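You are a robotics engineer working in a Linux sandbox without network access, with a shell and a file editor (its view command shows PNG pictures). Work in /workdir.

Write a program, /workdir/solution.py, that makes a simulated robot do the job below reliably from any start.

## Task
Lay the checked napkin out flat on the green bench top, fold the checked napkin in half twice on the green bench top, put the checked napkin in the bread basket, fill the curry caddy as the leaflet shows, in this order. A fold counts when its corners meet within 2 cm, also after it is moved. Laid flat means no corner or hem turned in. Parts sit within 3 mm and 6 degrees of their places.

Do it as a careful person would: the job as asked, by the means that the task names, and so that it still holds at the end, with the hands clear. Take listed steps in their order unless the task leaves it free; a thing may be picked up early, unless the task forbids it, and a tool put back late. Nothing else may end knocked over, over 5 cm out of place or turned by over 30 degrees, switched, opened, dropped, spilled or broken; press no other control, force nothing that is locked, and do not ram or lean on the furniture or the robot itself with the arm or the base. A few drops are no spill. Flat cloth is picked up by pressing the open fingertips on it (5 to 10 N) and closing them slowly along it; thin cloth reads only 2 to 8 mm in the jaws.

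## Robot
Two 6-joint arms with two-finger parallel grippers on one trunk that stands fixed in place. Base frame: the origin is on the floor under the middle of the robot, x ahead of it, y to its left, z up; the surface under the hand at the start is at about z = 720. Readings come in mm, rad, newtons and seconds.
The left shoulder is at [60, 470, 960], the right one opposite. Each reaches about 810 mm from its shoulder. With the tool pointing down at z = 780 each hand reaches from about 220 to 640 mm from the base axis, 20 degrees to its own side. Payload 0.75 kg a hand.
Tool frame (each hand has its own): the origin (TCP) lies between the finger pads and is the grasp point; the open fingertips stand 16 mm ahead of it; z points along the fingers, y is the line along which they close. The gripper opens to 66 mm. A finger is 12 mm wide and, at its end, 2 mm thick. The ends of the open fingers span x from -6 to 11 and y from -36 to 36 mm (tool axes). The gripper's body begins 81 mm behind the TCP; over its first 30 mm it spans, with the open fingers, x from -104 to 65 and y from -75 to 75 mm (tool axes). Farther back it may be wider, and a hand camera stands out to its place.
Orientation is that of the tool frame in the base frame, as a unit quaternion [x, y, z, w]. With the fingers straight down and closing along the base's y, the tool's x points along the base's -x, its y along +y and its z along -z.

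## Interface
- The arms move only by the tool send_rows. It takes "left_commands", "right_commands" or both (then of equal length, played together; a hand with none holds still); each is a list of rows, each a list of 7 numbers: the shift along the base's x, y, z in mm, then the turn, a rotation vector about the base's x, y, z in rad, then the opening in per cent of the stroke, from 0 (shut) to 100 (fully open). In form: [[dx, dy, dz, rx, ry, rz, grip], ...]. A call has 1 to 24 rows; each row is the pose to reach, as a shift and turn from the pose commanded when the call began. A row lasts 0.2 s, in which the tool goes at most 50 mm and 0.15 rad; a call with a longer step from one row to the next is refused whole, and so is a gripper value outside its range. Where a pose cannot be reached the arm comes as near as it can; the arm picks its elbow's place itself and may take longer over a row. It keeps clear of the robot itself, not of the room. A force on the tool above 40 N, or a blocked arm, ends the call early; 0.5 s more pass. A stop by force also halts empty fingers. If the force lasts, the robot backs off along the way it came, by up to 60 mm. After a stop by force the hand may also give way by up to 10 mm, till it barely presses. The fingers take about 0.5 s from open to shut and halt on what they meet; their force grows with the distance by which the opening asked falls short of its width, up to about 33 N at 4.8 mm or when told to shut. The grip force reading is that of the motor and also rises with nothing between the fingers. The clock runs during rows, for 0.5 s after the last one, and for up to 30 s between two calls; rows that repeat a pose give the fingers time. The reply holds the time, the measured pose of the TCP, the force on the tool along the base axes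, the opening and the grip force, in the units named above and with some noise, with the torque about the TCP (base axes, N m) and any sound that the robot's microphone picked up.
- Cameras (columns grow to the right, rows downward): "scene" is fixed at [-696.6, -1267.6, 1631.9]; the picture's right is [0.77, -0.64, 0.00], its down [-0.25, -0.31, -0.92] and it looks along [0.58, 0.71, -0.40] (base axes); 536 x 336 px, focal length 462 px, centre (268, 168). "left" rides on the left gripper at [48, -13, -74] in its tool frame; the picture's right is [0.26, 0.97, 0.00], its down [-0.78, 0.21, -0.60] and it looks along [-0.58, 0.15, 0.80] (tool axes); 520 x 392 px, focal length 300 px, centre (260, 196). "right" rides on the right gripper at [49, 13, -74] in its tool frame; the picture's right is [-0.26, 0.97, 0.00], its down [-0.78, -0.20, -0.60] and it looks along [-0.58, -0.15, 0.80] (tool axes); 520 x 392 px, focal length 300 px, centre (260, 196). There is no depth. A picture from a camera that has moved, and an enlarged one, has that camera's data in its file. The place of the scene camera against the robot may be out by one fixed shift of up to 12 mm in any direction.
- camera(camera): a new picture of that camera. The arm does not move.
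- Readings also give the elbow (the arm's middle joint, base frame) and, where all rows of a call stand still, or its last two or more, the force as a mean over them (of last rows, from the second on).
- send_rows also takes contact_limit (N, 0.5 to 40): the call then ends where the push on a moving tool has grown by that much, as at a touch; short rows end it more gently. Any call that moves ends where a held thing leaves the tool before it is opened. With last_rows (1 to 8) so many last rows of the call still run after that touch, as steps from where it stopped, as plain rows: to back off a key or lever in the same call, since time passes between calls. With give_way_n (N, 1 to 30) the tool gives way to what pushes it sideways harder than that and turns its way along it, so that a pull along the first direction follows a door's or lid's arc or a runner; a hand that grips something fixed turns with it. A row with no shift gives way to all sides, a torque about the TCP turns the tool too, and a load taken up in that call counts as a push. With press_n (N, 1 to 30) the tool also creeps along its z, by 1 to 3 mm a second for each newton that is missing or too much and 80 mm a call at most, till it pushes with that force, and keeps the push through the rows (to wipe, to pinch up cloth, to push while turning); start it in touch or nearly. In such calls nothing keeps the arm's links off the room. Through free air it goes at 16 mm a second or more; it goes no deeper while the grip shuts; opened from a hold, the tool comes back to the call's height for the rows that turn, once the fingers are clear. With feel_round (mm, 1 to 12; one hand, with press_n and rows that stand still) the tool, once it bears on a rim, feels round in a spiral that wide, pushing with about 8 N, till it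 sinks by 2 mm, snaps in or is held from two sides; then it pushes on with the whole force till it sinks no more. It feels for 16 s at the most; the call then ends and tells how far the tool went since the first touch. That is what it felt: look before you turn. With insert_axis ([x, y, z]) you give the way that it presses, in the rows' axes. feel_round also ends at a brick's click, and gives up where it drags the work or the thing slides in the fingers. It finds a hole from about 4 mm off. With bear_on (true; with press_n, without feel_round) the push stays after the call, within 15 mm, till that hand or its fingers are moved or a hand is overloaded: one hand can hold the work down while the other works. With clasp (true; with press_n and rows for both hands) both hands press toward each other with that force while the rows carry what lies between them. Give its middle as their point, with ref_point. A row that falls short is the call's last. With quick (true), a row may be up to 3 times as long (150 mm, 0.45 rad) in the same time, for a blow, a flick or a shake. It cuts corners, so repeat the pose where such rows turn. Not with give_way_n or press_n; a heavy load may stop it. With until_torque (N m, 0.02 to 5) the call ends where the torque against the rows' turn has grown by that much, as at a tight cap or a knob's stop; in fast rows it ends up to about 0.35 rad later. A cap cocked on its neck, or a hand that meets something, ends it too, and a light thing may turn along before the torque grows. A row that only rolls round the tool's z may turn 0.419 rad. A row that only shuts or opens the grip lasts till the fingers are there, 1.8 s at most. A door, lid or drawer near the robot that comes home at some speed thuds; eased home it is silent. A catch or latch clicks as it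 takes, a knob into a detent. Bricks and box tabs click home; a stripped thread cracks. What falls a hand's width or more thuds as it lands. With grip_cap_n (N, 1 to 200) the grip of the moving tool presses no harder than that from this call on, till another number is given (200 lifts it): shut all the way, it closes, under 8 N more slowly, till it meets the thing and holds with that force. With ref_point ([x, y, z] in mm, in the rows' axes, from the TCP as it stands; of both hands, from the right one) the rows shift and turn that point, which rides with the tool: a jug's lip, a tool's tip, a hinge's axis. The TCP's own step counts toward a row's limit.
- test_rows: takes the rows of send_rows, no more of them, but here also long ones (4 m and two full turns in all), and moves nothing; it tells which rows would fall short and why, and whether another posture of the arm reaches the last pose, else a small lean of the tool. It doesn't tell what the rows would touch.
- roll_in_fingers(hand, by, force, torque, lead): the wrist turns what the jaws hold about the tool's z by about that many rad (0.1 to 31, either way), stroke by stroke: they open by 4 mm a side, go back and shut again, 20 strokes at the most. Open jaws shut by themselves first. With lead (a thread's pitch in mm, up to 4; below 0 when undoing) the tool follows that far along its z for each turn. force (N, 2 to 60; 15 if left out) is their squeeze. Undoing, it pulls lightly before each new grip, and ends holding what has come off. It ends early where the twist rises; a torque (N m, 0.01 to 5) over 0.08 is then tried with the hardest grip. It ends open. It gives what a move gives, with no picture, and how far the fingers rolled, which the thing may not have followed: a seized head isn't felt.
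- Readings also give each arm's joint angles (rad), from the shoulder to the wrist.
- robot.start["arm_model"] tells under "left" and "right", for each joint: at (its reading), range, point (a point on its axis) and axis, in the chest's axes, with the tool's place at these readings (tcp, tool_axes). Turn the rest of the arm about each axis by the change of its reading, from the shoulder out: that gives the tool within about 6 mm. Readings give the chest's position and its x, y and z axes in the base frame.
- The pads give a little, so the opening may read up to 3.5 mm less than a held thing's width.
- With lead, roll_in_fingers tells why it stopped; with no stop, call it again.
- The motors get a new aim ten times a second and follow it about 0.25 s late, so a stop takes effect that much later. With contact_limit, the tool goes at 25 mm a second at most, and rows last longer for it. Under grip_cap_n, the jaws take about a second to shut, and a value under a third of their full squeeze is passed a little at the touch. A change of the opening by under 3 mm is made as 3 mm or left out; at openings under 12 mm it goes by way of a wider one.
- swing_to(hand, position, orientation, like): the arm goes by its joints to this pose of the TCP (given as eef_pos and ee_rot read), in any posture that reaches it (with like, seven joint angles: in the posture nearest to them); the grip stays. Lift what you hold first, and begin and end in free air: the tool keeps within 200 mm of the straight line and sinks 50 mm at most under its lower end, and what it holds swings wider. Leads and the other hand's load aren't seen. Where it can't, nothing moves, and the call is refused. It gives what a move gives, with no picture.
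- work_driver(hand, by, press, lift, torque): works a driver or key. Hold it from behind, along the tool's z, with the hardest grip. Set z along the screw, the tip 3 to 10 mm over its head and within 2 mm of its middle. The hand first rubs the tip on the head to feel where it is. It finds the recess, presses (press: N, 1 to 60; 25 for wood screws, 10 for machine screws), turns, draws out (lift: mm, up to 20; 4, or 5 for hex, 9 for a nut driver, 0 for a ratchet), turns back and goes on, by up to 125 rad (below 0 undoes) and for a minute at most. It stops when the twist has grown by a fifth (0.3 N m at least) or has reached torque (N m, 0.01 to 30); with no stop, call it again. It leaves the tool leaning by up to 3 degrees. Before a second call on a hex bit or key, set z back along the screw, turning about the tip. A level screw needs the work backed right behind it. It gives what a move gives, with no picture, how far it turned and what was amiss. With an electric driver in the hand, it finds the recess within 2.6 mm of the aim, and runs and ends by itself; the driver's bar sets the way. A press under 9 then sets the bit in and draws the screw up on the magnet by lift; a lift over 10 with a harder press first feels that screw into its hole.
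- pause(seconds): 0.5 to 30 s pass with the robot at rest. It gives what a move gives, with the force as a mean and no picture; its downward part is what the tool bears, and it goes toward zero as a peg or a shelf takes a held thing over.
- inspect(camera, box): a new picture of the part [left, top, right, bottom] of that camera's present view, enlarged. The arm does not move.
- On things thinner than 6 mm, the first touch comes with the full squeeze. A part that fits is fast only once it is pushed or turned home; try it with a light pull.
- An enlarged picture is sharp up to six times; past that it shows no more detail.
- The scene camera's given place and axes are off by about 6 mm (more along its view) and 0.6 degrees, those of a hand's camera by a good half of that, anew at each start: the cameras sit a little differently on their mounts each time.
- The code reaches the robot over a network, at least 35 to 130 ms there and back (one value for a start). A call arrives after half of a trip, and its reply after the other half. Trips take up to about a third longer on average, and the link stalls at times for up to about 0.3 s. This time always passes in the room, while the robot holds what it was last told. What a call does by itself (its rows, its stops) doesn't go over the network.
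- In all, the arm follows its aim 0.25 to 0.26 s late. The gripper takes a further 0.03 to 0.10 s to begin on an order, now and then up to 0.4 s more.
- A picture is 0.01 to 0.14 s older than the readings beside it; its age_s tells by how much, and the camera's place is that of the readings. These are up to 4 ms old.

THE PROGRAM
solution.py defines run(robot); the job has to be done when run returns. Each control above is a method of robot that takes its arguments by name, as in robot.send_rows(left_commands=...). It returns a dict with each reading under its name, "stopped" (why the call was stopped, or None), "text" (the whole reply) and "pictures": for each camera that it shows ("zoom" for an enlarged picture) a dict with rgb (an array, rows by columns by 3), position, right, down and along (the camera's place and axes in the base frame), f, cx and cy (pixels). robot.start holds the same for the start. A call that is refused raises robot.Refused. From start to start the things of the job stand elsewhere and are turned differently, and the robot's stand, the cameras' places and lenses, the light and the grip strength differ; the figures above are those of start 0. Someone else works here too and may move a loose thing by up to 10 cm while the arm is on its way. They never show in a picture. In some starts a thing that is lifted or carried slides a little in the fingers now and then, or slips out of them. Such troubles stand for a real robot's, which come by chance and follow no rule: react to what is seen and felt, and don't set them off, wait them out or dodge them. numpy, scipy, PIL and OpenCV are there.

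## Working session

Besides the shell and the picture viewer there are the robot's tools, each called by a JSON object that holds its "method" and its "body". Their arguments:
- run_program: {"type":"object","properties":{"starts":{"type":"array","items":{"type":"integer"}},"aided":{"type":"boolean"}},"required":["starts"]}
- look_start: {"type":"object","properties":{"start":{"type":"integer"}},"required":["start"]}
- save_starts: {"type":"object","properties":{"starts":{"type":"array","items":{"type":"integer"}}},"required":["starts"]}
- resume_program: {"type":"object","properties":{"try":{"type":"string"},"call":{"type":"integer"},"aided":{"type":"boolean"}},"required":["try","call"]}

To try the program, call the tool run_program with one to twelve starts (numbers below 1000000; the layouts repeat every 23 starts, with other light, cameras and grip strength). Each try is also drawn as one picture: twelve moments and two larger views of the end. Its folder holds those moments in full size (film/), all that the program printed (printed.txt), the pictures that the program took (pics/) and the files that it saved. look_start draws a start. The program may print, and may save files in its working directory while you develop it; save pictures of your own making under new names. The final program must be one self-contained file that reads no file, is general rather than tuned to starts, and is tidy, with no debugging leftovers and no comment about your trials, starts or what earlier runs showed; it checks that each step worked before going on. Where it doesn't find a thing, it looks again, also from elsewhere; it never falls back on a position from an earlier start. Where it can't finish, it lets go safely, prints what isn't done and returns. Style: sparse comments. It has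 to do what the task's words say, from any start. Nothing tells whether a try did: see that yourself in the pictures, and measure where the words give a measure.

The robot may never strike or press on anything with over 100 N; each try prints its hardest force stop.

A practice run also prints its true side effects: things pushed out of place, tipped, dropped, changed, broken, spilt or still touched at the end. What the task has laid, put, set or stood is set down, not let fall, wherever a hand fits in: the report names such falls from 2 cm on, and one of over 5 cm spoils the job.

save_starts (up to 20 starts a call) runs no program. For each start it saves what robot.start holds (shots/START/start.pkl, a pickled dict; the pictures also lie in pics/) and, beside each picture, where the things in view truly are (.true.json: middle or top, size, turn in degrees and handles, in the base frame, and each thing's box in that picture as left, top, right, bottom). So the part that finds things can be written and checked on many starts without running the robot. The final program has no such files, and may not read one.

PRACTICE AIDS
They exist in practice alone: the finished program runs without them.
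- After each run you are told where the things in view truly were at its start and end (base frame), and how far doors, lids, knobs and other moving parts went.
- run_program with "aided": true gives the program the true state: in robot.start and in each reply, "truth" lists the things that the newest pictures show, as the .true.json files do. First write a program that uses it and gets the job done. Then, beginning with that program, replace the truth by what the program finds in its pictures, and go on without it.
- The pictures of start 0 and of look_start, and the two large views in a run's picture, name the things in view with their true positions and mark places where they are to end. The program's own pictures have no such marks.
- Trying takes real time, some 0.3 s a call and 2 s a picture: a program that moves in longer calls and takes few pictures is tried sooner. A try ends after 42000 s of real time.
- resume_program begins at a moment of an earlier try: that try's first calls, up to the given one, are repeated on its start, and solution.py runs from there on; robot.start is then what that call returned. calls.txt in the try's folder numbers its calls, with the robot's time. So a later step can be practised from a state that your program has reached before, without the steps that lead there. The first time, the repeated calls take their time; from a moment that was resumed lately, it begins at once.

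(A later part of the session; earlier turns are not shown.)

```bash
cd /workdir && cat src/c_rig.py src/z_main.py exp/trace.py exp/t11.py exp/t10.py
```

```text
# ---------------------------------------------------------------- moving the hands

STROKE = 66.0
DOWN = {"insert_axis": [0, 0, -1]}
STAND_FRONT, STAND_TOP = 172.0, 885.0
HOME = {"left": (vec(340, 380, 900), tool(-0.4), STROKE), "right": (vec(340, -360, 900), tool(0.4), STROKE)}
# how far each joint trails its aim through friction
TRAIL = np.radians([0.33, 0.38, 0.25, 0.3, 0.2, 0.2])
STIFFNESS = vec(218, 218, 218, 115, 115, 115)


class Rig:
    """Moves the fingertips to true poses. A pose is (tip, rotation); openings are in mm."""

    def __init__(self, robot):
        self.robot = robot
        self.read = robot.start
        self.arms = {h: Arm(h) for h in HANDS}
        self.grip = {h: self.opening(h) for h in HANDS}
        self.way = {h: np.zeros(6) for h in HANDS}
        self.braced = {h: np.zeros(6) for h in HANDS}
        self.tint = {h: None for h in HANDS}

    def joints(self, h):
        r = Rotation.from_quat(self.read[h + "_ee_rot"]).as_matrix()
        return ik(h, np.asarray(self.read[h + "_eef_pos"], float), r)

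    def pose(self, h):
        p, r = self.arms[h].true(self.joints(h))
        return p + TIP * r[:, 2], r

    def opening(self, h):
        return self.read[h + "_opening"]

    def look(self, h, box=None):
        reply = self.robot.camera(camera=h) if box is None else self.robot.inspect(camera=h, box=box)
        view = View(self.arms[h], next(iter(reply["pictures"].values())), self.tint[h])
        if box is None:
            self.tint[h] = view.tint
        return view

    def send(self, rows, **options):
        self.read = self.robot.send_rows(**{h + "_commands": r for h, r in rows.items()}, **options)
        for h, r in rows.items():
            self.grip[h] = r[-1][6] * STROKE / 100
        return not self.read["stopped"] and "out of reach" not in self.read["text"]

    def set_grip(self, openings, rows=1, **options):
        """Opens or shuts the hands in place, evenly over so many rows."""
        return self.send({h: [[0.0] * 6 + [float(g)] for g in np.linspace(self.grip[h], to, rows + 1)[1:] * 100 / STROKE]
                          for h, to in openings.items()}, **options)

    def follow(self, paths, **options):
        """Plays a list of (tip, rotation, opening) for each hand, one a row."""
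        pace = 3.0 if options.get("quick") else 1.0
        while any(paths.values()):
            # a call's rows are turns from its first pose, so they must stay under half a turn
            count = min(next((i for i, p in enumerate(path[:24]) if norm(rotvec(p[1] @ path[0][1].T)) > 2.4), 24)
                        for path in paths.values())
            rows = {}
            for h, path in paths.items():
                q = self.joints(h)
                start = chain(h, q + TRAIL * self.way[h])
                rows[h] = []
                last = np.zeros(6)
                for tip, r, opening in path[:count]:
                    to = self.arms[h].reading_for(tip, r)
                    self.way[h] = np.clip(self.way[h] + (to - q) / 0.001, -1, 1)
                    q = to
                    aim = chain(h, q + TRAIL * self.way[h])
                    step = np.r_[aim[2] - start[2], rotvec(aim[5] @ start[5].T)] - last
                    last = last + step / max(1.0, norm(step[:3]) / 49.5 / pace, norm(step[3:]) / 0.148 / pace)
                    rows[h].append([*map(float, last), float(np.clip(opening * 100 / STROKE, 0, 100))])
            if not self.send(rows, **options):
                return False
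            paths = {h: path[count:] for h, path in paths.items()}
        return True

    def swing(self, goals, quick=True):
        """Takes the hands through free air by their joints, easing in and out."""
        ends = {h: (joints_at(h, *self.pose(h)), joints_at(h, *g[:2])) for h, g in goals.items()}
        share = np.linspace(0, 1, 9)
        speed = 0.0
        for h, (a, b) in ends.items():
            poses = [chain(h, a + (b - a) * t) for t in share]
            speed = max(speed, *[8 * max(norm(p[2] - q[2]) / 44, norm(rotvec(p[5] @ q[5].T)) / 0.13)
                                 for p, q in zip(poses, poses[1:])])
        steps = np.r_[0.5, np.ones(int(speed / (2.4 if quick else 1.0))), 0.5, 0.15]
        share = np.cumsum(steps) / steps.sum()
        paths = {h: [(*pose_at(h, a + (b - a) * t), (*goals[h], self.grip[h])[2]) for t in share]
                 for h, (a, b) in ends.items()}
        return self.follow(paths, quick=True)

    def move(self, goals, step=44.0, turn=0.13, **options):
        """Takes each hand through its list of poses; a third item is the opening to reach."""
        paths = {h: [] for h in goals}
        at = {h: (*self.pose(h), self.grip[h]) for h in goals}
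        for leg in zip(*goals.values()):
            to = {h: (*g, at[h][2])[:3] for h, g in zip(goals, leg)}
            spin = {h: rotvec(to[h][1] @ at[h][1].T) for h in goals}
            count = math.ceil(max(max((norm(to[h][0] - at[h][0] - TIP * (to[h][1] - at[h][1])[:, 2])) / step,
                                      norm(spin[h]) / turn, 0.1) for h in goals))
            for h in goals:
                (p0, r0, g0), (p1, _, g1) = at[h], to[h]
                paths[h] += [(p0 + (p1 - p0) * t, rot(spin[h] * t) @ r0, g0 + (g1 - g0) * t)
                             for t in np.arange(1, count + 1) / count]
            at = to
        return self.follow(paths, **options)

    def go(self, h, *poses, **options):
        return self.move({h: poses}, **options)

    def settle(self, h, tip, r, within):
        """Goes to a pose and corrects what the soft joints leave over."""
        for _ in range(3):
            if not self.go(h, (tip, r)):
                return False
            if norm(self.pose(h)[0] - tip) < within:
                break
        return True

    def glide(self, h, tip, r, heights):
        """Comes down to a pose at a slant, in ever shorter steps, so that no joint has to turn back."""
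        slant = rz(bearing(h, tip)) @ vec(-0.35, 0.3, 1)
        for height in heights:
            self.go(h, (tip + height * slant, r))

    def touch(self, hands, force, rows=6):
        """Lowers the fingertips till they press with that force."""
        self.set_grip({h: self.grip[h] for h in hands}, rows, press_n=force, **DOWN)

    def press(self, hands, force):
        """Presses straight down on both fingertips; the aim is turned against the way the soft joints give."""
        rows = {}
        for h in hands:
            q = self.joints(h)
            now = chain(h, q)
            lever = vec(*[chain(h, q + step)[2][2] - now[2][2] for step in np.eye(6) * 0.001])
            aim = chain(h, q - force * lever / STIFFNESS)
            self.braced[h] = brace = np.r_[aim[2] - now[2], rotvec(aim[5] @ now[5].T)]
            rows[h] = [[*(brace * t * vec(1, 1, 0, 1, 1, 1)), self.grip[h] * 100 / STROKE] for t in (0, 0.15, 0.4, 0.6, 0.8, 1)]
        self.send(rows, press_n=force, **DOWN)

    def lift(self, hands, height):
        """Ends a press and goes straight up."""
        before = {h: self.joints(h) for h in hands}
        self.send({h: [[*(vec(0, 0, height * up, 0, 0, 0) - self.braced[h] * t), self.grip[h] * 100 / STROKE]
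                       for t, up in ((0.6, 0), (1, 0.2), (1, 0.6), (1, 1))] for h in hands})
        for h in hands:
            self.way[h] = np.clip((self.joints(h) - before[h]) / 0.001, -1, 1)

    def home(self, hands=HANDS):
        self.rise(HANDS, 125)
        self.part()
        away = {h: HOME[h] for h in hands if norm(self.pose(h)[0] - HOME[h][0]) > 30}
        if away:
            self.swing(away)

    def part(self):
        """Takes the hands away from each other, so that they can swing freely."""
        poses = {h: self.pose(h) for h in HANDS}
        if hands_apart(*poses.values()) < 60:
            self.move({h: [(p + 70 * unit(shoulder(h) - p), r)] for h, (p, r) in poses.items()})

    def rise(self, hands, height):
        poses = {h: self.pose(h) for h in hands}
        low = {h: [(above(p, height), r)] for h, (p, r) in poses.items() if p[2] < BENCH + height - 25}
        if low:
            self.move(low)


# balls that cover a hand: place from the fingertips in tool axes, and radius
BALLS = np.array([[x, y, -120, 30] for x in (-76, -20, 37) for y in (-47, 0, 47)]
                 + [[3, y, z, 22] for y in (-18, 18) for z in (-30, -70)] + [[0, 0, -170, 55], [0, 0, -220, 55]], float)


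def joints_at(h, tip, r):
    return ik(h, tip - TIP * r[:, 2], r)


def pose_at(h, q):
    c = chain(h, q)
    return c[2] + TIP * c[5][:, 2], c[5]


def hand_balls(h, tip, r):
    elbow, wrist = chain(h, joints_at(h, tip, r))[:2]
    forearm = [[*(wrist + (elbow - wrist) * t), 45] for t in (0.25, 0.5, 0.75, 1)]
    return np.vstack([np.c_[tip + BALLS[:, :3] @ r.T, BALLS[:, 3]], forearm])


def hands_apart(left, right):
    a, b = hand_balls("left", *left[:2]), hand_balls("right", *right[:2])
    return float((np.linalg.norm(a[:, None, :3] - b[:, :3], axis=2) - a[:, 3:] - b[:, 3]).min())


def can_reach(h, tip, r, spare=0.0):
    """Whether the joints allow the pose and the hand stays off the robot's own stand."""
    balls = tip + BALLS[:, :3] @ r.T
    off_stand = np.maximum(balls[:, 0] - STAND_FRONT, balls[:, 2] - STAND_TOP) > BALLS[:, 3]
    return bool(off_stand.all()) and reachable(h, tip - TIP * r[:, 2], r, spare)


def viewpoint(h, xy, height, yaws=None, elbow=0.0):
    """A pose from which the camera sees xy between the fingers, as nearly from above as it can."""
    shift, turn = nominal_mount(h)
    ray = turn @ unit(vec(0.07 * SIDE[h], 0, 1))
    toward = bearing(h, xy)
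    for back in np.arange(0, 1.3, 0.08):
        eye = above(xy - heading(toward) * back * height, height)
        for yaw in toward - SIDE[h] * vec(0.6, 1.2, 1.8) if yaws is None else yaws:
            axis = np.cross(tool(yaw) @ ray, unit(above(xy) - eye))
            r = rot(unit(axis) * math.asin(norm(axis))) @ tool(yaw)
            tip = eye - r @ shift + TIP * r[:, 2]
            if can_reach(h, tip, r) and joints_at(h, tip, r)[2] > elbow:
                return tip, r, STROKE
    raise Failed("a place on the bench is out of the cameras' reach")


# ---------------------------------------------------------------- the job

# fingertips and attitude of each hand for the first look round
SURVEY = ((((300, 450, 1085), 0, -0.35), ((300, -220, 1085), 0.5, -0.15)),
          (((400, 480, 1005), 0.9, -0.3), ((335, 25, 1065), 1.2, 0.45)),
          (((300, 330, 1045), -0.5, -0.25), ((280, -40, 965), 0.6, 0.1)),
          (((280, 440, 1135), -0.2, -0.2), ((276, -138, 1195), 1.73, 0.2, 0.06)),
          (((275, 190, 1190), -0.09, 0.31, -1.93), ((350, -300, 1085), 0.9, -0.3)),
          (((388, 75, 1230), 1.24, 0.92, -1.62), ((330, -330, 985), 0.2, -0.3)))


def survey(rig):
    """Looks over the bench with both hands and fits the arms to the pictures."""
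    views = [rig.look(h) for h in HANDS]
    for shift in ((0, 0, 0), (30, 50, -40), (20, -50, -60)):
        for stop in SURVEY:
            rig.swing({h: (vec(*s[0]) + shift, tool(*s[1:]), STROKE) for h, s in zip(HANDS, stop)})
            views += [rig.look(h) for h in HANDS]
        parts, basket = calibrate(rig.arms, views)
        if basket is not None and all(("ring", c) in parts for c in COLOURS):
            return Bench(views, parts, basket)
    raise Failed("the basket or the caddy was not found")


def run(robot):
    rig = Rig(robot)

import sys, os, pickle, time
START = int(os.getcwd().split('start')[-1].split('_')[0]) if 'start' in os.getcwd() else -1
class Tee:
    def __init__(s): s.f=open('log.txt','w')
    def write(s,x): s.f.write(x); s.f.flush()
    def flush(s): pass
np.set_printoptions(precision=1,suppress=True,linewidth=250)
STACK=[]
class Spy:
    def __init__(s,robot): s.r=robot; s.start=robot.start; s.Refused=robot.Refused; s.log=[]; s.n=0; s.tag=''; s.truth=robot.start.get('truth'); s.t=robot.start.get('time_s',0); s.T={}; s.fmax=0; s.times=[]; s.t0=time.time()
    def __getattr__(s,name):
        def call(**k):
            if s.t>G.get('limit',1e9): G['limit']=1e9; raise TimeUp
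            t0=time.time(); r=getattr(s.r,name)(**k); s.n+=1; s.last=r
            s.times.append((s.n,name,'.'.join(STACK[-2:]),r.get('time_s',s.t)-s.t,time.time()-t0)); s.t=r.get('time_s',s.t)
            if r.get('truth'): s.truth=r['truth']; s.T.update({t['name']:t for t in s.truth})
            for p in (r.get('pictures') or {}).values():
                p=dict(p); rgb=p.pop('rgb'); p['jpg']=cv2.imencode('.png',np.asarray(rgb,np.uint8))[1]
                p.update(cam=k.get('camera'),truth=r.get('truth'),tag=s.tag or '.'.join(STACK[-2:]),n=s.n,t=s.t); s.log.append(p)
            if name=='send_rows':
                extra=[l[:260] for l in r['text'].split('\n') if l and not l.startswith(('time_s','left_','right_','chest','left joints','right joints','stops so far','head pan'))]
                if extra: print('   ! call',s.n,'t=%.1f'%s.t,'.'.join(STACK[-2:]),extra)
            return r
        return call
G={}
def brief(x):
    if isinstance(x,Cloth): return 'Cloth(%.2f)'%x.area
    if isinstance(x,dict): return '{'+' '.join(f'{brief(k)}:{brief(v)}' for k,v in x.items())+'}'
    if isinstance(x,(tuple,list)): return '('+' '.join(map(brief,x))+')'
    if isinstance(x,(float,np.floating)): return '%.2f'%x
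    if isinstance(x,np.ndarray): return str(x) if x.size<5 else 'M'
    return str(x) if isinstance(x,(str,int,bool,np.bool_,type(None))) else '_'
def traced(cls,name,after=None,quiet=False):
    f=getattr(cls,name)
    def w(self,*a,**k):
        spy=G['spy']; STACK.append(name); n0=spy.n; r='EXC'
        try: r=f(self,*a,**k); return r
        finally:
            if not quiet: print(' '*len(STACK)+f'{name} #{n0}-{spy.n} t={spy.t:.0f}',brief(a)[:150],'->',brief(r)[:200])
            if after: after(self,a,r)
            STACK.pop()
    setattr(cls,name,w)
def napkin_truth(tag=''):
    for t in G['spy'].truth or []:
        if 'own_corners' in t:
            C=np.array(t['own_corners'],float); d=lambda i,j:int(norm(C[i]-C[j]))
            print('NAP',tag,'#%d'%G['spy'].n,(C-vec(0,0,720)).astype(int).tolist(),t['lies_open'],'top',t['top_z']-720,'sides',[d(i,i-3) for i in range(4)],'diag',d(0,2),d(1,3))
def scene(tag,c=None,r=260):
    spy=G['spy']; old,spy.tag=spy.tag,tag
    if 'scene' not in G: G['scene']=spy.start.get('pictures',{}).get('scene') or spy.camera(camera='scene')['pictures']['scene']
    p=G['scene']; X=(vec(400,30,860) if c is None else c)-p['position']; z=X@p['along']; u=p['cx']+p['f']*(X@p['right'])/z; v=p['cy']+p['f']*(X@p['down'])/z; k=p['f']*r/z
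    spy.inspect(camera='scene',box=[int(x) for x in (max(0,u-k*1.33),max(0,v-k),min(536,u+k*1.33),min(336,v+k))]); spy.tag=old; napkin_truth(tag)
def snap(tag,hands=HANDS):
    spy=G['spy']; old,spy.tag=spy.tag,tag
    for h in hands: spy.camera(camera=h)
    spy.tag=old
def show(tag,hands=HANDS):
    g=G['rig']; print('   ',tag,*[f"{h[0]} {g.pose(h)[0]-vec(0,0,720)} F{np.array(g.read.get(h+'_mean force',g.read[h+'_force']))} o{g.opening(h)}" for h in hands])
def part_truth(key):
    for n,t in G['spy'].T.items():
        w=n.split()
        if (w[-1],w[0])==tuple(key): return np.r_[t['centre'][:2],t['centre'][2]-720]
def save_state():
    g=G['rig']; pickle.dump(dict(x={h:g.arms[h].x for h in HANDS},bench=dict(G['bench'].__dict__,cloth=None) if 'bench' in G else None,extra=G.get('extra')),open('state.pkl','wb'))
def load_state(rig,path):
    S=pickle.load(open(path,'rb')); b=Bench.__new__(Bench); b.__dict__=S['bench']
    for h in HANDS: rig.arms[h].x=S['x'][h]
    G['bench']=b; G['extra']=S.get('extra'); return b
def run(robot):
    sys.stdout=Tee(); G['spy']=Spy(robot); G['rig']=rig=Rig(G['spy'])
    try: body(rig)
    except Exception:
        import traceback; traceback.print_exc(file=sys.stdout); print('EXCEPTION',file=sys.stderr)
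    save_state(); pickle.dump(G['spy'].log,open('log.pkl','wb')); pickle.dump(G['spy'].times,open('times.pkl','wb')); print('END t=%.0f real %.0f'%(G['spy'].t,time.time()-G['spy'].t0))
traced(Parts,'spot',lambda s,a,r:None if r is None or isinstance(r,str) or part_truth(a[0]) is None else print('      vs truth',r-vec(0,0,720)-part_truth(a[0])))
for n in ('search','pick','move_aside','seat','aim','sits','park','find_caddy','set_down'): traced(Parts,n)
for n in ('find','slide'): traced(Basket,n)
traced(Napkin,'look',lambda s,a,r:(napkin_truth('look'),None if isinstance(r,str) else print('     seen',r.corners().round().astype(int).tolist(),'box',np.linalg.norm(r.sides(),axis=1),'lengths',r.lengths(),'bite %.1f'%r.bite(),'D',spread_of())))
for n in ('pull','make_room','spread','first_fold','second_fold','stow','drop'): traced(Napkin,n)
traced(Hold,'pinch',lambda s,a,r:(print('     spots',brief(s.spots),'leans',brief(s.leans),'floor',brief(s.floor)),show('up',s.hands),snap('up',s.hands),napkin_truth('up')),quiet=True)
traced(Hold,'stretch',lambda s,a,r:(print('     gap %.0f'%s.gap),scene('hang')),quiet=True)
traced(Rig,'press',lambda s,a,r:show('touch',a[0]),quiet=True)
class TimeUp(Exception): pass
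def caddy_truth():
    for n,t in G['spy'].T.items():
        if n.endswith('caddy'): return {c:np.array(t['centre'][:2])+(k-1)*72*heading(math.radians(t['yaw'])) for k,c in enumerate(COLOURS)}
traced(Cloth,'weave_shift')
def true_corners():
    return np.array([t['own_corners'] for t in G['spy'].truth if 'own_corners' in t][0],float)[:,:2]
def true3():
    return np.array([t['own_corners'] for t in G['spy'].truth if 'own_corners' in t][0],float)
def true_open():
    return [t['lies_open'] for t in G['spy'].truth if 'own_corners' in t][0]
def spread_of():
    C=true3(); return sorted(int(norm(C[i]-C[j])) for i in range(4) for j in range(i))
def after(tag,pic=False,hands=False):
    def f(s,a,r):
        if hands: show(tag,getattr(s,'hands',HANDS))
        if pic: scene(tag,vec(400,20,750),190)
        else: snap(tag,['right']); napkin_truth(tag)
    return f
traced(Hold,'fling',after('flung',hands=True),quiet=True)
traced(Hold,'topple',after('toppled',True),quiet=True)
traced(Hold,'slide',lambda s,a,r:(print('     leans',brief(s.leans)),show('slid')),quiet=True)
traced(Napkin,'near_corners',lambda s,a,r:(show('nc'),napkin_truth('nc')))
for n in ('lay_lower_half','lay_upper_half','smooth'): traced(Napkin,n)
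MOCK='mock' in os.getcwd()
def near_good():
    C=true3(); i=np.argsort(C[:,0])[:2]; d=C[i[0]]-C[i[1]]; return 321<norm(d)<340 and abs(d[0])<120
_press=Rig.press
def press(self,hands,force):
    if force==8: scene('preslide',vec(370,20,750),190)
    _press(self,hands,force)
Rig.press=press
traced(Hold,'slide',lambda s,a,r:scene('slid',vec(390,40,750),190),quiet=True)
def near_hold(cloth):
    facing = wrap(cloth.turn(), math.pi / 2)
    corners = sorted(cloth.corners(), key=lambda c: c @ heading(facing))
    return Hold(G['rig'], side_by_side(np.mean(corners[:2], 0) + HEM_INSET * heading(facing), facing, WIDE))
def body(rig):
    G['bench']=bench=survey(rig); spy=G['spy']; print('survey t=%.0f'%spy.t,len(bench.parts),bench.front,bench.work,bench.basket); save_state()
    parts=Parts(rig,bench); basket=Basket(rig,bench); nap=Napkin(rig,bench,parts,basket)
    G['limit']=480
    cloth=nap.look(); basket.make_room(nap.work,cloth); cloth=nap.make_room(cloth); save_state()
    flat=False
    for turn in range(14):
        try:
            print('STATE flat',cloth.is_flat(),'open',true_open(),'near',near_good())
            flat|=cloth.is_flat()
            if near_good() and true_open()>.8 and (spy.t>265 or flat and spy.t>205 or MOCK):
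                if nap.in_the_way(cloth): cloth=nap.make_room(cloth)
                print('BASE1',spy.n); nap.first_fold(cloth); cloth=nap.look()
                if spread_of()[1]>40 and not MOCK: continue
                print('BASE2',spy.n); nap.second_fold(cloth); cloth=nap.look()
                if cloth.area>.36: continue
                print('BASE3',spy.n); rig.home(['left']); nap.stow(cloth); basket.find(); napkin_truth('end'); print('FINAL',spread_of())
                scene('end',above(bench.basket[:2],20),170)
                rig.swing({'right':viewpoint('right',bench.basket[:2],300)}); snap('basket',['right'])
                return
            if flat and near_good() and not nap.in_the_way(cloth):
                hold=near_hold(cloth); hold.pinch(cloth); nap.spread(hold,-1)
            else: nap.unfold(cloth,turn)
        except Slipped: print('SLIPPED'); nap.drop()
        cloth=nap.look()
def body(rig):
    bench=load_state(rig,'/workdir/runs/031_start8/state.pkl')
    parts=Parts(rig,bench); basket=Basket(rig,bench); nap=Napkin(rig,bench,parts,basket)
    G['limit']=390
    cloth=nap.look()
    nap.first_fold(cloth); cloth=nap.look(); print('BASE',G['spy'].n)
    if spread_of()[1]>35 and 'mock' not in os.getcwd(): return
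    nap.second_fold(cloth); cloth=nap.look(); print('BASE',G['spy'].n)
    if cloth.area>.33: return
    rig.home(['left']); nap.stow(cloth); basket.find(); napkin_truth('end')
```

```bash
cd /workdir && cat src/e_cloth.py src/d_bench.py src/g_basket.py
```

```text
# ---------------------------------------------------------------- seeing the napkin

FINE = 2.0
GRID = np.dstack(np.meshgrid(np.arange(120, 740, FINE), np.arange(-500, 440, FINE), indexing="ij"))
CHECK = 35.0
PINCH = 60.0
HEM_INSET = 41.0
CORNER_GAP = 12.5


def on_grid(field, xy, outside=0.0):
    return sample(field, (np.asarray(xy)[..., ::-1] - GRID[0, 0, ::-1]) / FINE, outside)


class Cloth:
    """The napkin's outline and weave as seen from above; earlier views count first."""

    def __init__(self, views, bench, height=2.0, least=0.06):
        cover, self.dye = np.zeros((2, *GRID.shape[:2]), np.float32)
        self.unseen = np.ones(GRID.shape[:2], bool)
        for v in views:
            uv = v.pixels(GRID, height)
            new = self.unseen & (sample(v.free, uv) > 0.99)
            cover[new] = sample(v.mask("napkin"), uv)[new]
            self.dye[new] = 1 - np.exp(-sample(v.a, uv)[new])
            self.unseen &= ~new
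        mask = (cover > 0.5) & (on_map(bench.to_leaflet, GRID) > 6) & (bench.to_caddy(GRID) > 4)
        mask &= GRID[..., 0] > bench.front - 8
        for key in set(LOOSE) & set(bench.parts):
            for xy in (bench.parts[key], views[0].onto(views[0].pixels(bench.parts[key], ROUND[key[0]][1]), height)):
                mask &= np.linalg.norm(GRID - xy, axis=2) > 27
        mask = cv2.morphologyEx(mask.astype(np.uint8), cv2.MORPH_CLOSE, disc(3))
        self.mask = ndimage.binary_fill_holes(largest(opened(mask, 3), self.dye > 0.55))
        self.points = GRID[self.mask]
        self.area = len(self.points) * FINE ** 2 / NAPKIN ** 2
        self.found = self.area > least
        if not self.found:
            return
        self.middle = self.points.mean(0)
        self.depth = FINE * (ndimage.distance_transform_edt(self.mask) - ndimage.distance_transform_edt(~self.mask))
        line = max(cv2.findContours(self.mask.astype(np.uint8), cv2.RETR_EXTERNAL, cv2.CHAIN_APPROX_NONE)[0], key=len)
        self.outline = GRID[line[:, 0, 1], line[:, 0, 0]]
        hidden = on_grid(cv2.dilate((self.unseen & (GRID[..., 0] > bench.front + 8)).astype(np.uint8), disc(5)), self.outline) > 0
        self.hidden = self.outline[hidden].mean(0) if hidden.sum() > 3 else None

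    def distance(self, xy):
        return -on_grid(self.depth, xy, -999.0)

    def hem_likeness(self, edge, inward):
        """How much the weave inside each edge point looks like flat cloth that ends in a hem there."""
        deep, along = [g.ravel() for g in np.meshgrid(np.arange(3, 72, 3.0), np.arange(-18, 19, 3.0))]
        across = inward[:, ::-1] * vec(-1, 1)
        xy = edge[:, None] + deep[:, None] * inward[:, None] + along[:, None] * across[:, None]
        dye = on_grid(self.dye, xy)
        dye -= dye.mean(1, keepdims=True)
        rows, columns = [dye @ np.exp(2j * math.pi * u / CHECK) / len(u) for u in (deep, along)]
        flat = np.clip(4 * abs(rows) * abs(columns) / (dye.var(1) + 1e-6) / 0.8, 0, 1)
        # a hem runs along the middle of a stripe
        return flat, flat * np.cos(np.angle(rows)) ** 4

    def holds(self):
        """Places to pinch just inside the outline: edge point, inward direction, flatness and hem likeness."""
        line = ndimage.gaussian_filter1d(self.outline, 1.0, axis=0, mode="wrap")
        along = np.roll(line, -7, 0) - np.roll(line, 7, 0)
        inward = along[:, ::-1] * vec(-1, 1) / (np.linalg.norm(along, axis=1, keepdims=True) + 1e-9)
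        inward *= np.sign((self.distance(line - 5 * inward) - self.distance(line + 5 * inward)).sum())
        edge, inward = (line - inward * FINE / 2)[::2], inward[::2]
        tips = [edge + inward * (HEM_INSET + k * PINCH / 2) for k in (-1, 0, 1)]
        fits = (self.distance(tips[0]) < -7) & (self.distance(tips[1]) < -14) & (self.distance(tips[2]) < -12)
        edge, inward = edge[fits], inward[fits]
        return (edge, inward, *self.hem_likeness(edge, inward))

    def weave_shift(self, view, xy, facing):
        """How far the checks round xy lie, in a close picture, from where they were seen from above."""
        axes = rz(facing)[:2, :2]
        local = np.dstack(np.meshgrid(*[np.arange(-44, 45, 2.0)] * 2)).reshape(-1, 2)
        points = xy + local @ axes.T
        uv = view.pixels(points, 2)
        keep = (sample(view.free, uv) > 0.99) & (self.distance(points) < -8)
        if keep.sum() < 250:
            return np.zeros(2)
        phase = local[keep] * 2 * math.pi / CHECK
        dyes = np.c_[1 - np.exp(-sample(view.a, uv)), on_grid(self.dye, points)][keep]
        fit = np.linalg.lstsq(np.c_[np.cos(phase), np.sin(phase), np.ones(len(phase))], dyes, rcond=None)[0]
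        waves = fit[:2] + 1j * fit[2:4]
        return axes @ np.angle(waves[:, 0] / waves[:, 1]) * CHECK / (2 * math.pi)

    def box(self):
        """Corners of the smallest rectangle round the napkin."""
        (x, y), (a, b), turn = cv2.minAreaRect(self.outline.astype(np.float32))
        return cv2.boxPoints(((x, y), (a + FINE, b + FINE), turn)).astype(float)

    def sides(self):
        box = self.box()
        return sorted([box[1] - box[0], box[2] - box[1]], key=norm)

    def turn(self):
        return angle(self.sides()[1])

    def reach(self, start, ahead):
        """How far the cloth goes on from a point on it."""
        steps = np.arange(0, 250.0)
        return float(np.argmax(self.distance(start + np.outer(steps, ahead)) > 0))

    def corner(self, near, inward):
        """Where the edges meet that run from near there along the rows of `inward`, and how far off the cloth stays."""
        local = (self.outline - near) @ inward.T
        local = local[(local < 80).all(1)]
        if not len(local):
            return None
        xy = near + (local.min(0) - FINE / 2) @ inward
        return xy, float(self.distance(xy))

    def corners(self):
        box = self.box()
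        found = [self.corner(box[i], np.array([unit(box[i - k] - box[i]) for k in (1, 3)])) for i in range(4)]
        return np.array([c[0] if c else xy for c, xy in zip(found, box)])

    def lengths(self):
        corners = self.corners()
        return np.sort(np.linalg.norm(corners - np.roll(corners, 1, 0), axis=1))

    def bite(self):
        """How deep the worst gap in a corner or an edge is."""
        corners = self.corners()
        return float(self.distance(np.linspace(corners, np.roll(corners, 1, 0), 40)).max())

    def is_flat(self):
        return self.area > 0.95 and self.lengths()[0] > NAPKIN - 12 and self.bite() < CORNER_GAP

    def is_folded(self, length):
        """Whether the layers lie on each other as a rectangle that long and half a napkin wide."""
        wide, long = map(norm, self.sides())
        return bool(NAPKIN / 2 - 22 < wide < NAPKIN / 2 + 10 and length - 22 < long < length + 14
                    and (self.distance(self.box()) < 20).all())


# ---------------------------------------------------------------- the bench and what stands on it

CELL = 4.0
MAP = np.dstack(np.meshgrid(np.arange(120, 820, CELL), np.arange(-640, 820, CELL), indexing="ij"))
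LOOSE = [(kind, colour) for kind in ("pot", "lid") for colour in COLOURS]
CADDY_HALF = (110.0, 38.0)
NAPKIN = 330.0
# where both hands can work close together: the middle of the napkin folded once, and the second fold
HALF_PLACE, QUARTER_PLACE = vec(390, 55, 0.45), vec(420, 35, -0.6)


def disc(cells):
    return cv2.getStructuringElement(cv2.MORPH_ELLIPSE, (cells, cells))


def opened(mask, cells):
    return cv2.morphologyEx(mask.astype(np.uint8), cv2.MORPH_OPEN, disc(cells)) > 0


def largest(mask, weight=None):
    count, label = cv2.connectedComponents(mask.astype(np.uint8), connectivity=4)
    size = np.bincount(label.ravel(), (mask if weight is None else mask & weight).ravel(), count)
    return (label == size.argmax()) & mask


def filled_hull(mask):
    out = np.zeros(mask.shape, np.uint8)
    if mask.any():
        cv2.fillConvexPoly(out, cv2.convexHull(np.argwhere(mask)[:, ::-1].astype(np.int32)), 1)
    return out > 0


def distance_to(mask):
    return CELL * (ndimage.distance_transform_edt(~mask) - ndimage.distance_transform_edt(mask))


def on_map(field, xy):
    return sample(field, (np.asarray(xy)[..., 1::-1] - MAP[0, 0, ::-1]) / CELL, 999.0)


class Bench:
    """The bench top as a map, with the places of the things on it."""

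    def __init__(self, views, parts, basket):
        self.parts, self.basket = parts, basket
        free = np.zeros(MAP.shape[:2], bool)
        for v in views:
            uv = v.pixels(MAP)
            seen = (sample(v.free, uv) > 0.99) & (np.linalg.norm(MAP - v.p[:2], axis=2) < 1.3 * (v.p[2] - BENCH))
            free |= seen & (sample(v.mask("bench"), uv) > 0.9)
        top = filled_hull(largest(opened(free, 5)))
        self.front = float(np.median(MAP[top.argmax(0), 0, 0][top.any(0)])) + 8
        self.to_wall = distance_to(~top[len(top) // 2][None].repeat(len(top), 0))
        known = self.to_parts(MAP) < 12
        known |= self.to_caddy(MAP) < 12
        known |= box_distance(MAP, basket, BASKET / 2) < 15
        holes = opened(top & ~free & ~known, 7)
        # the leaflet is the large thing at the back
        back = largest(holes, MAP[..., 0] > 700)
        self.to_leaflet = distance_to(filled_hull(back & (MAP[..., 0] > 560)))
        self.work = self.work_place()
        self.cloth = None

    def note(self, view):
        """Takes over the places of the pots and lids in a picture, and tells which they are."""
        found = {}
        for key, (xy, *_) in find_parts(view).items():
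            raised = view.onto(view.pixels(xy, ROUND[key[0]][1]), SEATED[key[0]])
            if key in LOOSE and on_map(self.to_leaflet, xy) > 0:
                found[key] = raised if self.to_caddy(raised) < -8 else xy
        self.parts.update(found)
        return found

    def note_caddy(self, view):
        """Follows the caddy, with what stands in it, to where the picture shows its board."""
        last = self.caddy()
        wood = opened(sample(view.mask("wood"), view.pixels(MAP, 12)) > 0.5, 2) & (self.to_leaflet > 5)
        board = largest(cv2.dilate(wood.astype(np.uint8), disc(5)) > 0, wood & (self.to_caddy(MAP) < 110)) & wood
        if board.sum() < 150:
            return False
        centre, size, turn = cv2.minAreaRect(MAP[board].astype(np.float32))
        if abs(max(size) - 2 * CADDY_HALF[0]) > 20 or abs(min(size) - 2 * CADDY_HALF[1]) > 15:
            return False
        turn = wrap(math.radians(turn + 90 * (size[1] > size[0])) - last[2], math.pi)
        self.parts.update({k: centre + rz(turn)[:2, :2] @ (xy - last[:2])
                           for k, xy in self.parts.items() if self.to_caddy(xy) < 0})
        return True

    def caddy(self):
        rings = np.array([self.parts["ring", c] for c in COLOURS])
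        return np.r_[rings.mean(0), angle(rings[2] - rings[0])]

    def to_caddy(self, xy):
        return box_distance(xy, self.caddy(), CADDY_HALF)

    def to_work(self, xy):
        """How far xy is from where the napkin will lie, open or folded."""
        return np.minimum(box_distance(xy, np.r_[self.work, 0], NAPKIN / 2),
                          box_distance(xy, HALF_PLACE, (NAPKIN / 4, NAPKIN / 2)) + 12)

    def to_parts(self, xy, but=None):
        others = [self.parts[k] for k in LOOSE if k in self.parts and k != but] + [vec(9999, 0)]
        return np.linalg.norm(np.asarray(xy)[..., None, :] - np.array(others), axis=-1).min(-1) - 25

    def headroom(self, h, tip, r):
        """How far the hand and forearm stay from the walls and the leaflet, which slopes back."""
        balls = hand_balls(h, tip, r)
        height = balls[:, 2] - BENCH - balls[:, 3] / 2
        leaflet = on_map(self.to_leaflet, balls[:, :2] - np.outer(np.minimum(0.33 * height, 80), (1, 0)))
        return float((np.minimum(np.maximum(leaflet, height - 260), on_map(self.to_wall, balls)) - balls[:, 3]).min())

    def work_place(self):
        """Where the open napkin has most room, near the middle between the arms."""
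        rim = np.array([p for u in np.linspace(-1, 1, 17) for p in ((u, 1), (1, u))]) * NAPKIN / 2
        places = [vec(x, y) for x in np.arange(395, 460, 5.0) for y in np.arange(-60, 70, 5.0)]
        return max(places, key=lambda c: min(self.to_caddy(c + rim).min(), 40)
                   + min(on_map(self.to_leaflet, c + rim).min(), 18)
                   + 3 * min(c[0] - NAPKIN / 2 - self.front, 4) - 0.1 * abs(c[1] - 20) - 0.1 * c[0])


# ---------------------------------------------------------------- the basket

BASKET_WALL = 108.0


class Basket:
    """Slides the basket with the right hand, to make room for the napkin and back again."""

    def __init__(self, rig, bench):
        self.rig, self.bench = rig, bench
        self.moved = np.zeros(3)

    def find(self):
        rig, last = self.rig, self.bench.basket
        rig.rise(HANDS, 125)
        edges = []
        for shift in ((0, 0), (0, -110), (0, 110), (100, 0), (-100, 0)):
            rig.swing({"right": viewpoint("right", last[:2] + shift, 430)})
            view = rig.look("right")
            edges.append((view, basket_edge(view)))
            pose = fit_basket(edges)
            if pose is not None:
                self.bench.basket = np.r_[pose[:2], last[2] + wrap(pose[2] - last[2], math.pi / 2)]
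                return self.bench.basket
        raise Failed("the basket was not found")

    def wall_grip(self, start, goal, cloth):
        """A function from the basket's pose to the hand's, for the handiest place on its wall."""
        def grip(side, along, flip, lean):
            def pose(at, height):
                out = heading(at[2] + side)
                xy = at[:2] + out * BASKET_WALL + perp(out) * along
                return above(xy, height), tool(at[2] + side + flip, lean)
            return pose

        options = []
        for side, along, flip, lean in itertools.product(
                np.arange(4) * math.pi / 2, (0, -45, 45), (math.pi / 2, -math.pi / 2), (0, 0.25, -0.25)):
            pose = grip(side, along, flip, lean)
            ends = [pose(at, z) for at in (start, goal) for z in (12, 100)]
            turn = max(abs(joints_at("right", *p)[5]) for p in ends)
            if turn < 2.2 and all(can_reach("right", *p) and self.bench.headroom("right", *p) > 10 for p in ends):
                room = min(float(cloth.distance(ends[0][0][:2])), 45)
                options.append((room - 0.15 * abs(along) - 30 * abs(lean) - 3 * turn, len(options), pose))
        if not options:
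            raise Failed("the basket is out of reach")
        return max(options)[2]

    def slide(self, goal, cloth):
        rig = self.rig
        for _ in range(4):
            start = self.find()
            if norm((goal - start)[:2]) < 15 and abs(goal[2] - start[2]) < 0.14:
                return
            pose = self.wall_grip(start, goal, cloth)
            rig.swing({"right": (*pose(start, 100), 50)})
            rig.go("right", pose(start, 48))
            if rig.go("right", pose(start, 25), pose(start, 13), step=12):
                rig.set_grip({"right": 0}, grip_cap_n=15)
                if rig.opening("right") > 2:
                    rig.go("right", *[pose(start + (goal - start) * t, 15) for t in (0.25, 0.5, 0.75, 1, 1)], step=20)
                    self.moved += goal - start
                rig.set_grip({"right": 30})
        raise Failed("the basket could not be slid to its place")

    def make_room(self, work, cloth):
        start = self.bench.basket
        edge = work[1] - NAPKIN / 2
        if start[1] + BASKET / 2 * (abs(math.cos(start[2])) + abs(math.sin(start[2]))) - 8 > edge - 35:
            self.place = self.find()
            x, y, yaw = self.place
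            self.slide(vec(x, min(y, edge - 50 - BASKET / 2), yaw - wrap(yaw, math.pi / 2)), cloth)

    def put_back(self, cloth):
        if self.moved.any():
            self.slide(self.place, cloth)
            self.moved[:] = 0
```

```bash
cd /workdir && cat src/f_parts.py && cat build.sh
```

```text
# ---------------------------------------------------------------- pots and lids

# how far the fingertips reach down past the measured circle
GRIP_DEPTH = {"pot": 23.0, "lid": -5.0}
GRIP_WIDTH = {"pot": (38.0, 53.0), "lid": (8.0, 19.0)}
# how deep each part goes into its seat
SEAT_DEPTH = {"pot": 12.0, "lid": 6.0}
KNOB_RADIUS, KNOB_HEIGHT = 8.0, 13.5
PART_LEANS = (0, 0.12, -0.12, 0.24, -0.24, 0.36, -0.36, 0.48)


class Parts:
    """Finds, lifts and sets down pots and lids with the left hand."""

    def __init__(self, rig, bench):
        self.rig, self.bench = rig, bench

    def clear(self, tip, r):
        return can_reach("left", tip, r) and self.bench.headroom("left", tip, r) > 6

    def travel(self, tip, r, opening, quick=True):
        rig = self.rig
        rig.rise(["left"], 125)
        a, b = joints_at("left", *rig.pose("left")), joints_at("left", tip, r)
        direct = all(self.clear(*pose_at("left", a + (b - a) * t)) for t in (0.25, 0.5, 0.75))
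        if not (direct and rig.swing({"left": (tip, r, opening)}, quick)):
            rig.swing({"left": (*HOME["left"][:2], opening)}, quick)
            rig.swing({"left": (tip, r, opening)}, quick)

    def attitude(self, xy, key, leans=PART_LEANS):
        """The turn of the hand with most room at xy, as (room, yaw, lean)."""
        bench, options = self.bench, []
        toward = bearing("left", xy)
        for lean in leans:
            for yaw in toward + np.arange(-2.4, 2.41, 0.2):
                r = tool(yaw, lean)
                if not (self.clear(above(xy, 12), r) and can_reach("left", above(xy, 125), r)):
                    continue
                fingers = xy + np.outer([-48, -36, 36, 48], perp(heading(yaw)))
                room = min(bench.to_parts(fingers, key).min() - 8, bench.headroom("left", above(xy, 12), r) - 4, 18)
                if bench.to_caddy(xy) > 0:
                    room = min(room, bench.to_caddy(fingers).min() - 4)
                if bench.cloth:
                    room = min(room, np.maximum(bench.cloth.distance(fingers), -10).min() + 4)
                options.append((room - 12 * abs(lean) - 2.5 * abs(yaw - toward), yaw, lean))
            if options and max(options)[0] > 12:
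                break
        return max(options, default=None)

    def in_caddy(self, key):
        return self.bench.to_caddy(self.bench.parts[key]) < 0

    def spot(self, key, near, view, on_pot=False):
        """The middle of a part's circle in space, with its distance taken from its size."""
        radius, height = ROUND[key[0]][0], near[2] - BENCH
        fit = fit_round(view, *key, near[:2], height, reach=10.0)
        if fit is not None and on_pot:
            fit = fit_edge(view, fit[0], radius, height, 6, 0.09)
        if fit is None or fit[2] < 0.4 or abs(fit[1] / radius - 1) > 0.14:
            return None
        return view.p + (above(fit[0], height) - view.p) * radius / fit[1]

    def search(self, key):
        """Looks for a part from above, first where it was last seen."""
        bench = self.bench
        last = [bench.parts[key]] if key in bench.parts else []
        for xy in last + [vec(x, y) for y in (420, 230, 540, 30) for x in (340, 520)]:
            self.travel(*viewpoint("left", xy, 400))
            if key in bench.note(self.rig.look("left")):
                return
        raise Failed("the %s %s was not found" % key[::-1])

    def find_caddy(self):
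        for shift in ((0, 0), (0, 90), (0, -90), (-90, 0)):
            self.travel(*viewpoint("left", self.bench.caddy()[:2] + shift, 430))
            if self.bench.note_caddy(self.rig.look("left")):
                return
        raise Failed("the caddy was not found")

    def holds(self, kind):
        return GRIP_WIDTH[kind][0] < self.rig.opening("left") < GRIP_WIDTH[kind][1]

    def pick(self, key, leans=PART_LEANS):
        """Takes a part up. Returns the hand's lean and where the part's circle lies from the fingertips."""
        rig, kind, lost = self.rig, key[0], key not in self.bench.parts
        for _ in range(7):
            if lost:
                self.search(key)
            raised = self.in_caddy(key)
            at = above(self.bench.parts[key], SEATED[kind] + 3 if raised else ROUND[kind][1])
            best = self.attitude(at[:2], key, leans) or self.attitude(at[:2], key)
            if best is None:
                raise Failed("the %s %s is out of reach" % key[::-1])
            r = tool(*best[1:])
            self.travel(at - (135 + BENCH - at[2]) * r[:, 2], r, STROKE)
            at = self.spot(key, at, rig.look("left"), raised and kind == "lid")
            if at is not None:
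                rig.go("left", (at - (30 if kind == "pot" else 42) * r[:, 2], r), step=35)
                at = self.spot(key, at, rig.look("left"), raised and kind == "lid")
            lost = at is None
            if lost:
                continue
            self.bench.parts[key] = at[:2]
            # the pads meet the part 8 mm behind the fingertips
            tip = at - (GRIP_DEPTH[kind] - 8) * UP + 8 * r[:, 2]
            rig.go("left", (tip - 26 * r[:, 2], r, STROKE if kind == "pot" else 36))
            if rig.settle("left", tip, r, 2.0):
                rig.set_grip({"left": 0}, grip_cap_n=30)
            tip, r = rig.pose("left")
            if self.holds(kind):
                rig.go("left", (tip + 25 * UP, r), (above(tip, 125), r), step=30)
                if self.holds(kind):
                    return best[2], (at - tip) @ r * vec(1, 0, 1)
            rig.set_grip({"left": STROKE})
        raise Failed("the %s %s could not be lifted" % key[::-1])

    def set_down(self, key, tip, r, depth=0.0):
        """Lowers the held part to its place, feels for its seat if it stays on the rim, and lets go."""
        rig, kind = self.rig, key[0]
        rig.glide("left", tip + (depth + 4) * UP, r, (30, 15, 7, 2.5, 0) if depth else (25, 0))
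        if not self.holds(kind):
            rig.set_grip({"left": STROKE})
            self.search(key)
            return False
        rig.touch(["left"], 3, 7 if depth else 4)
        if kind == "pot" and depth and rig.pose("left")[0][2] > tip[2] + 6:
            rig.set_grip({"left": 0}, 2, press_n=5, feel_round=4, **DOWN)
        rig.set_grip({"left": 62 if kind == "pot" else 34}, 2)
        tip, r = rig.pose("left")
        rig.go("left", (tip - 30 * r[:, 2], r), (tip - 70 * r[:, 2], r, STROKE), step=30)
        return True

    def parking(self, key, lean):
        """A free place for a part, out of the napkin's way, and the hand's turn there."""
        bench = self.bench
        places = MAP[::3, ::3].reshape(-1, 2)
        places = places[(places[:, 1] > bench.work[1]) & (bench.to_work(places) > 85) & (places[:, 0] > max(bench.front + 45, 265))]
        room = np.min([bench.to_parts(places, key) - 25, bench.to_caddy(places) - 20,
                       on_map(bench.to_wall, places) - 60, on_map(bench.to_leaflet, places) - 70], 0)
        if bench.cloth:
            room = np.minimum(room, bench.cloth.distance(places) - 30)
        for i in np.argsort(0.03 * np.linalg.norm(places - bench.parts[key], axis=1) - np.minimum(room, 35))[:120]:
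            best = room[i] > 8 and self.attitude(places[i], key, (0,)) and self.attitude(places[i], key, (lean,))
            if best:
                return places[i], tool(*best[1:])
        raise Failed("there is no room to put the %s %s aside" % key[::-1])

    def park(self, key, lean, offset):
        xy, r = self.parking(key, lean)
        tip = above(xy, ROUND[key[0]][1]) - r @ offset
        self.travel(above(tip, 125), r, 0, quick=False)
        if not self.holds(key[0]):
            self.search(key)
            return False
        self.bench.parts[key] = xy
        return self.set_down(key, tip, r)

    def move_aside(self, key):
        if not any(self.park(key, *self.pick(key)) for _ in range(4)):
            raise Failed("the %s %s could not be put aside" % key[::-1])

    def sighting(self, target, yaw, lean):
        """A pose from which the target shows just beyond the held part."""
        shift, turn = self.rig.arms["left"].lens()
        for more, height in itertools.product((0, 0.1, 0.2, 0.3, -0.1), (135, 160)):
            r = tool(yaw, lean + more)
            ray, to_tip = r @ turn @ vec(0, -0.56, 1), TIP * r[:, 2] - r @ shift
            tip = target + to_tip - ray * (target[2] + to_tip[2] - BENCH - height) / ray[2]
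            if self.clear(tip, r):
                return tip, r
        return None

    def aim(self, key, under, lean, offset):
        """Looks at the seat and at the part in the fingers. Returns the part's goal and the hand's turn and tip there."""
        rig = self.rig
        target = above(self.bench.parts[under], SEATED[under[0]])
        best = self.attitude(target[:2], key, (lean,))
        pose = best and self.sighting(target, *best[1:])
        if not pose:
            return None
        self.travel(*pose, 0, quick=False)
        view, (tip, r) = rig.look("left"), rig.pose("left")
        seen, target = self.spot(key, tip + r @ offset, view), self.spot(under, target, view)
        if target is None:
            return None
        offset = offset if seen is None else (seen - tip) @ r
        goal, r = target + (SEATED[key[0]] - SEATED[under[0]]) * UP, tool(*best[1:])
        return goal, r, goal - r @ offset

    def sits(self, key, goal):
        view = self.rig.look("left")
        seen = self.spot(key, goal, view, key[0] == "lid")
        if seen is None:
            self.search(key)
            return False
        self.bench.parts[key] = seen[:2]
        if key[0] == "pot":
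            return norm((seen - goal)[:2]) < 3.5 and seen[2] - goal[2] < 9
        knob = fit_edge(view, seen[:2], KNOB_RADIUS, seen[2] - BENCH + KNOB_HEIGHT, 4, 0.09)[0]
        return norm((seen - goal)[:2]) < 4 and seen[2] - goal[2] < 4 and norm(knob - seen[:2]) < 1.6

    def seat(self, key):
        """Puts a pot in its ring or a lid on its pot. One that does not sit is first stood on the bench again."""
        under = ("ring" if key[0] == "pot" else "pot", key[1])
        for _ in range(7):
            leans = [a for a in PART_LEANS if self.attitude(self.bench.parts[under], key, (a,))]
            held = self.pick(key, leans)
            plan = None if self.in_caddy(key) else self.aim(key, under, *held)
            if not self.holds(key[0]):
                self.search(key)
            elif plan is None:
                self.park(key, *held)
                self.find_caddy()
            elif self.set_down(key, plan[2], plan[1], SEAT_DEPTH[key[0]]):
                self.bench.parts[key] = plan[0][:2]
                if self.sits(key, plan[0]):
                    return
        raise Failed("the %s %s does not sit in its place" % key[::-1])

    def fill_caddy(self):
        for key in LOOSE:
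            self.seat(key)
#!/bin/bash
# build.sh [exp file]: no argument = final program
cd /workdir
if [ -z "$1" ]; then cat src/[a-z]_*.py > solution.py; else cat src/[a-z]_*.py exp/trace.py exp/$1.py > solution.py; fi
python3 -m py_compile solution.py && wc -l solution.py
```

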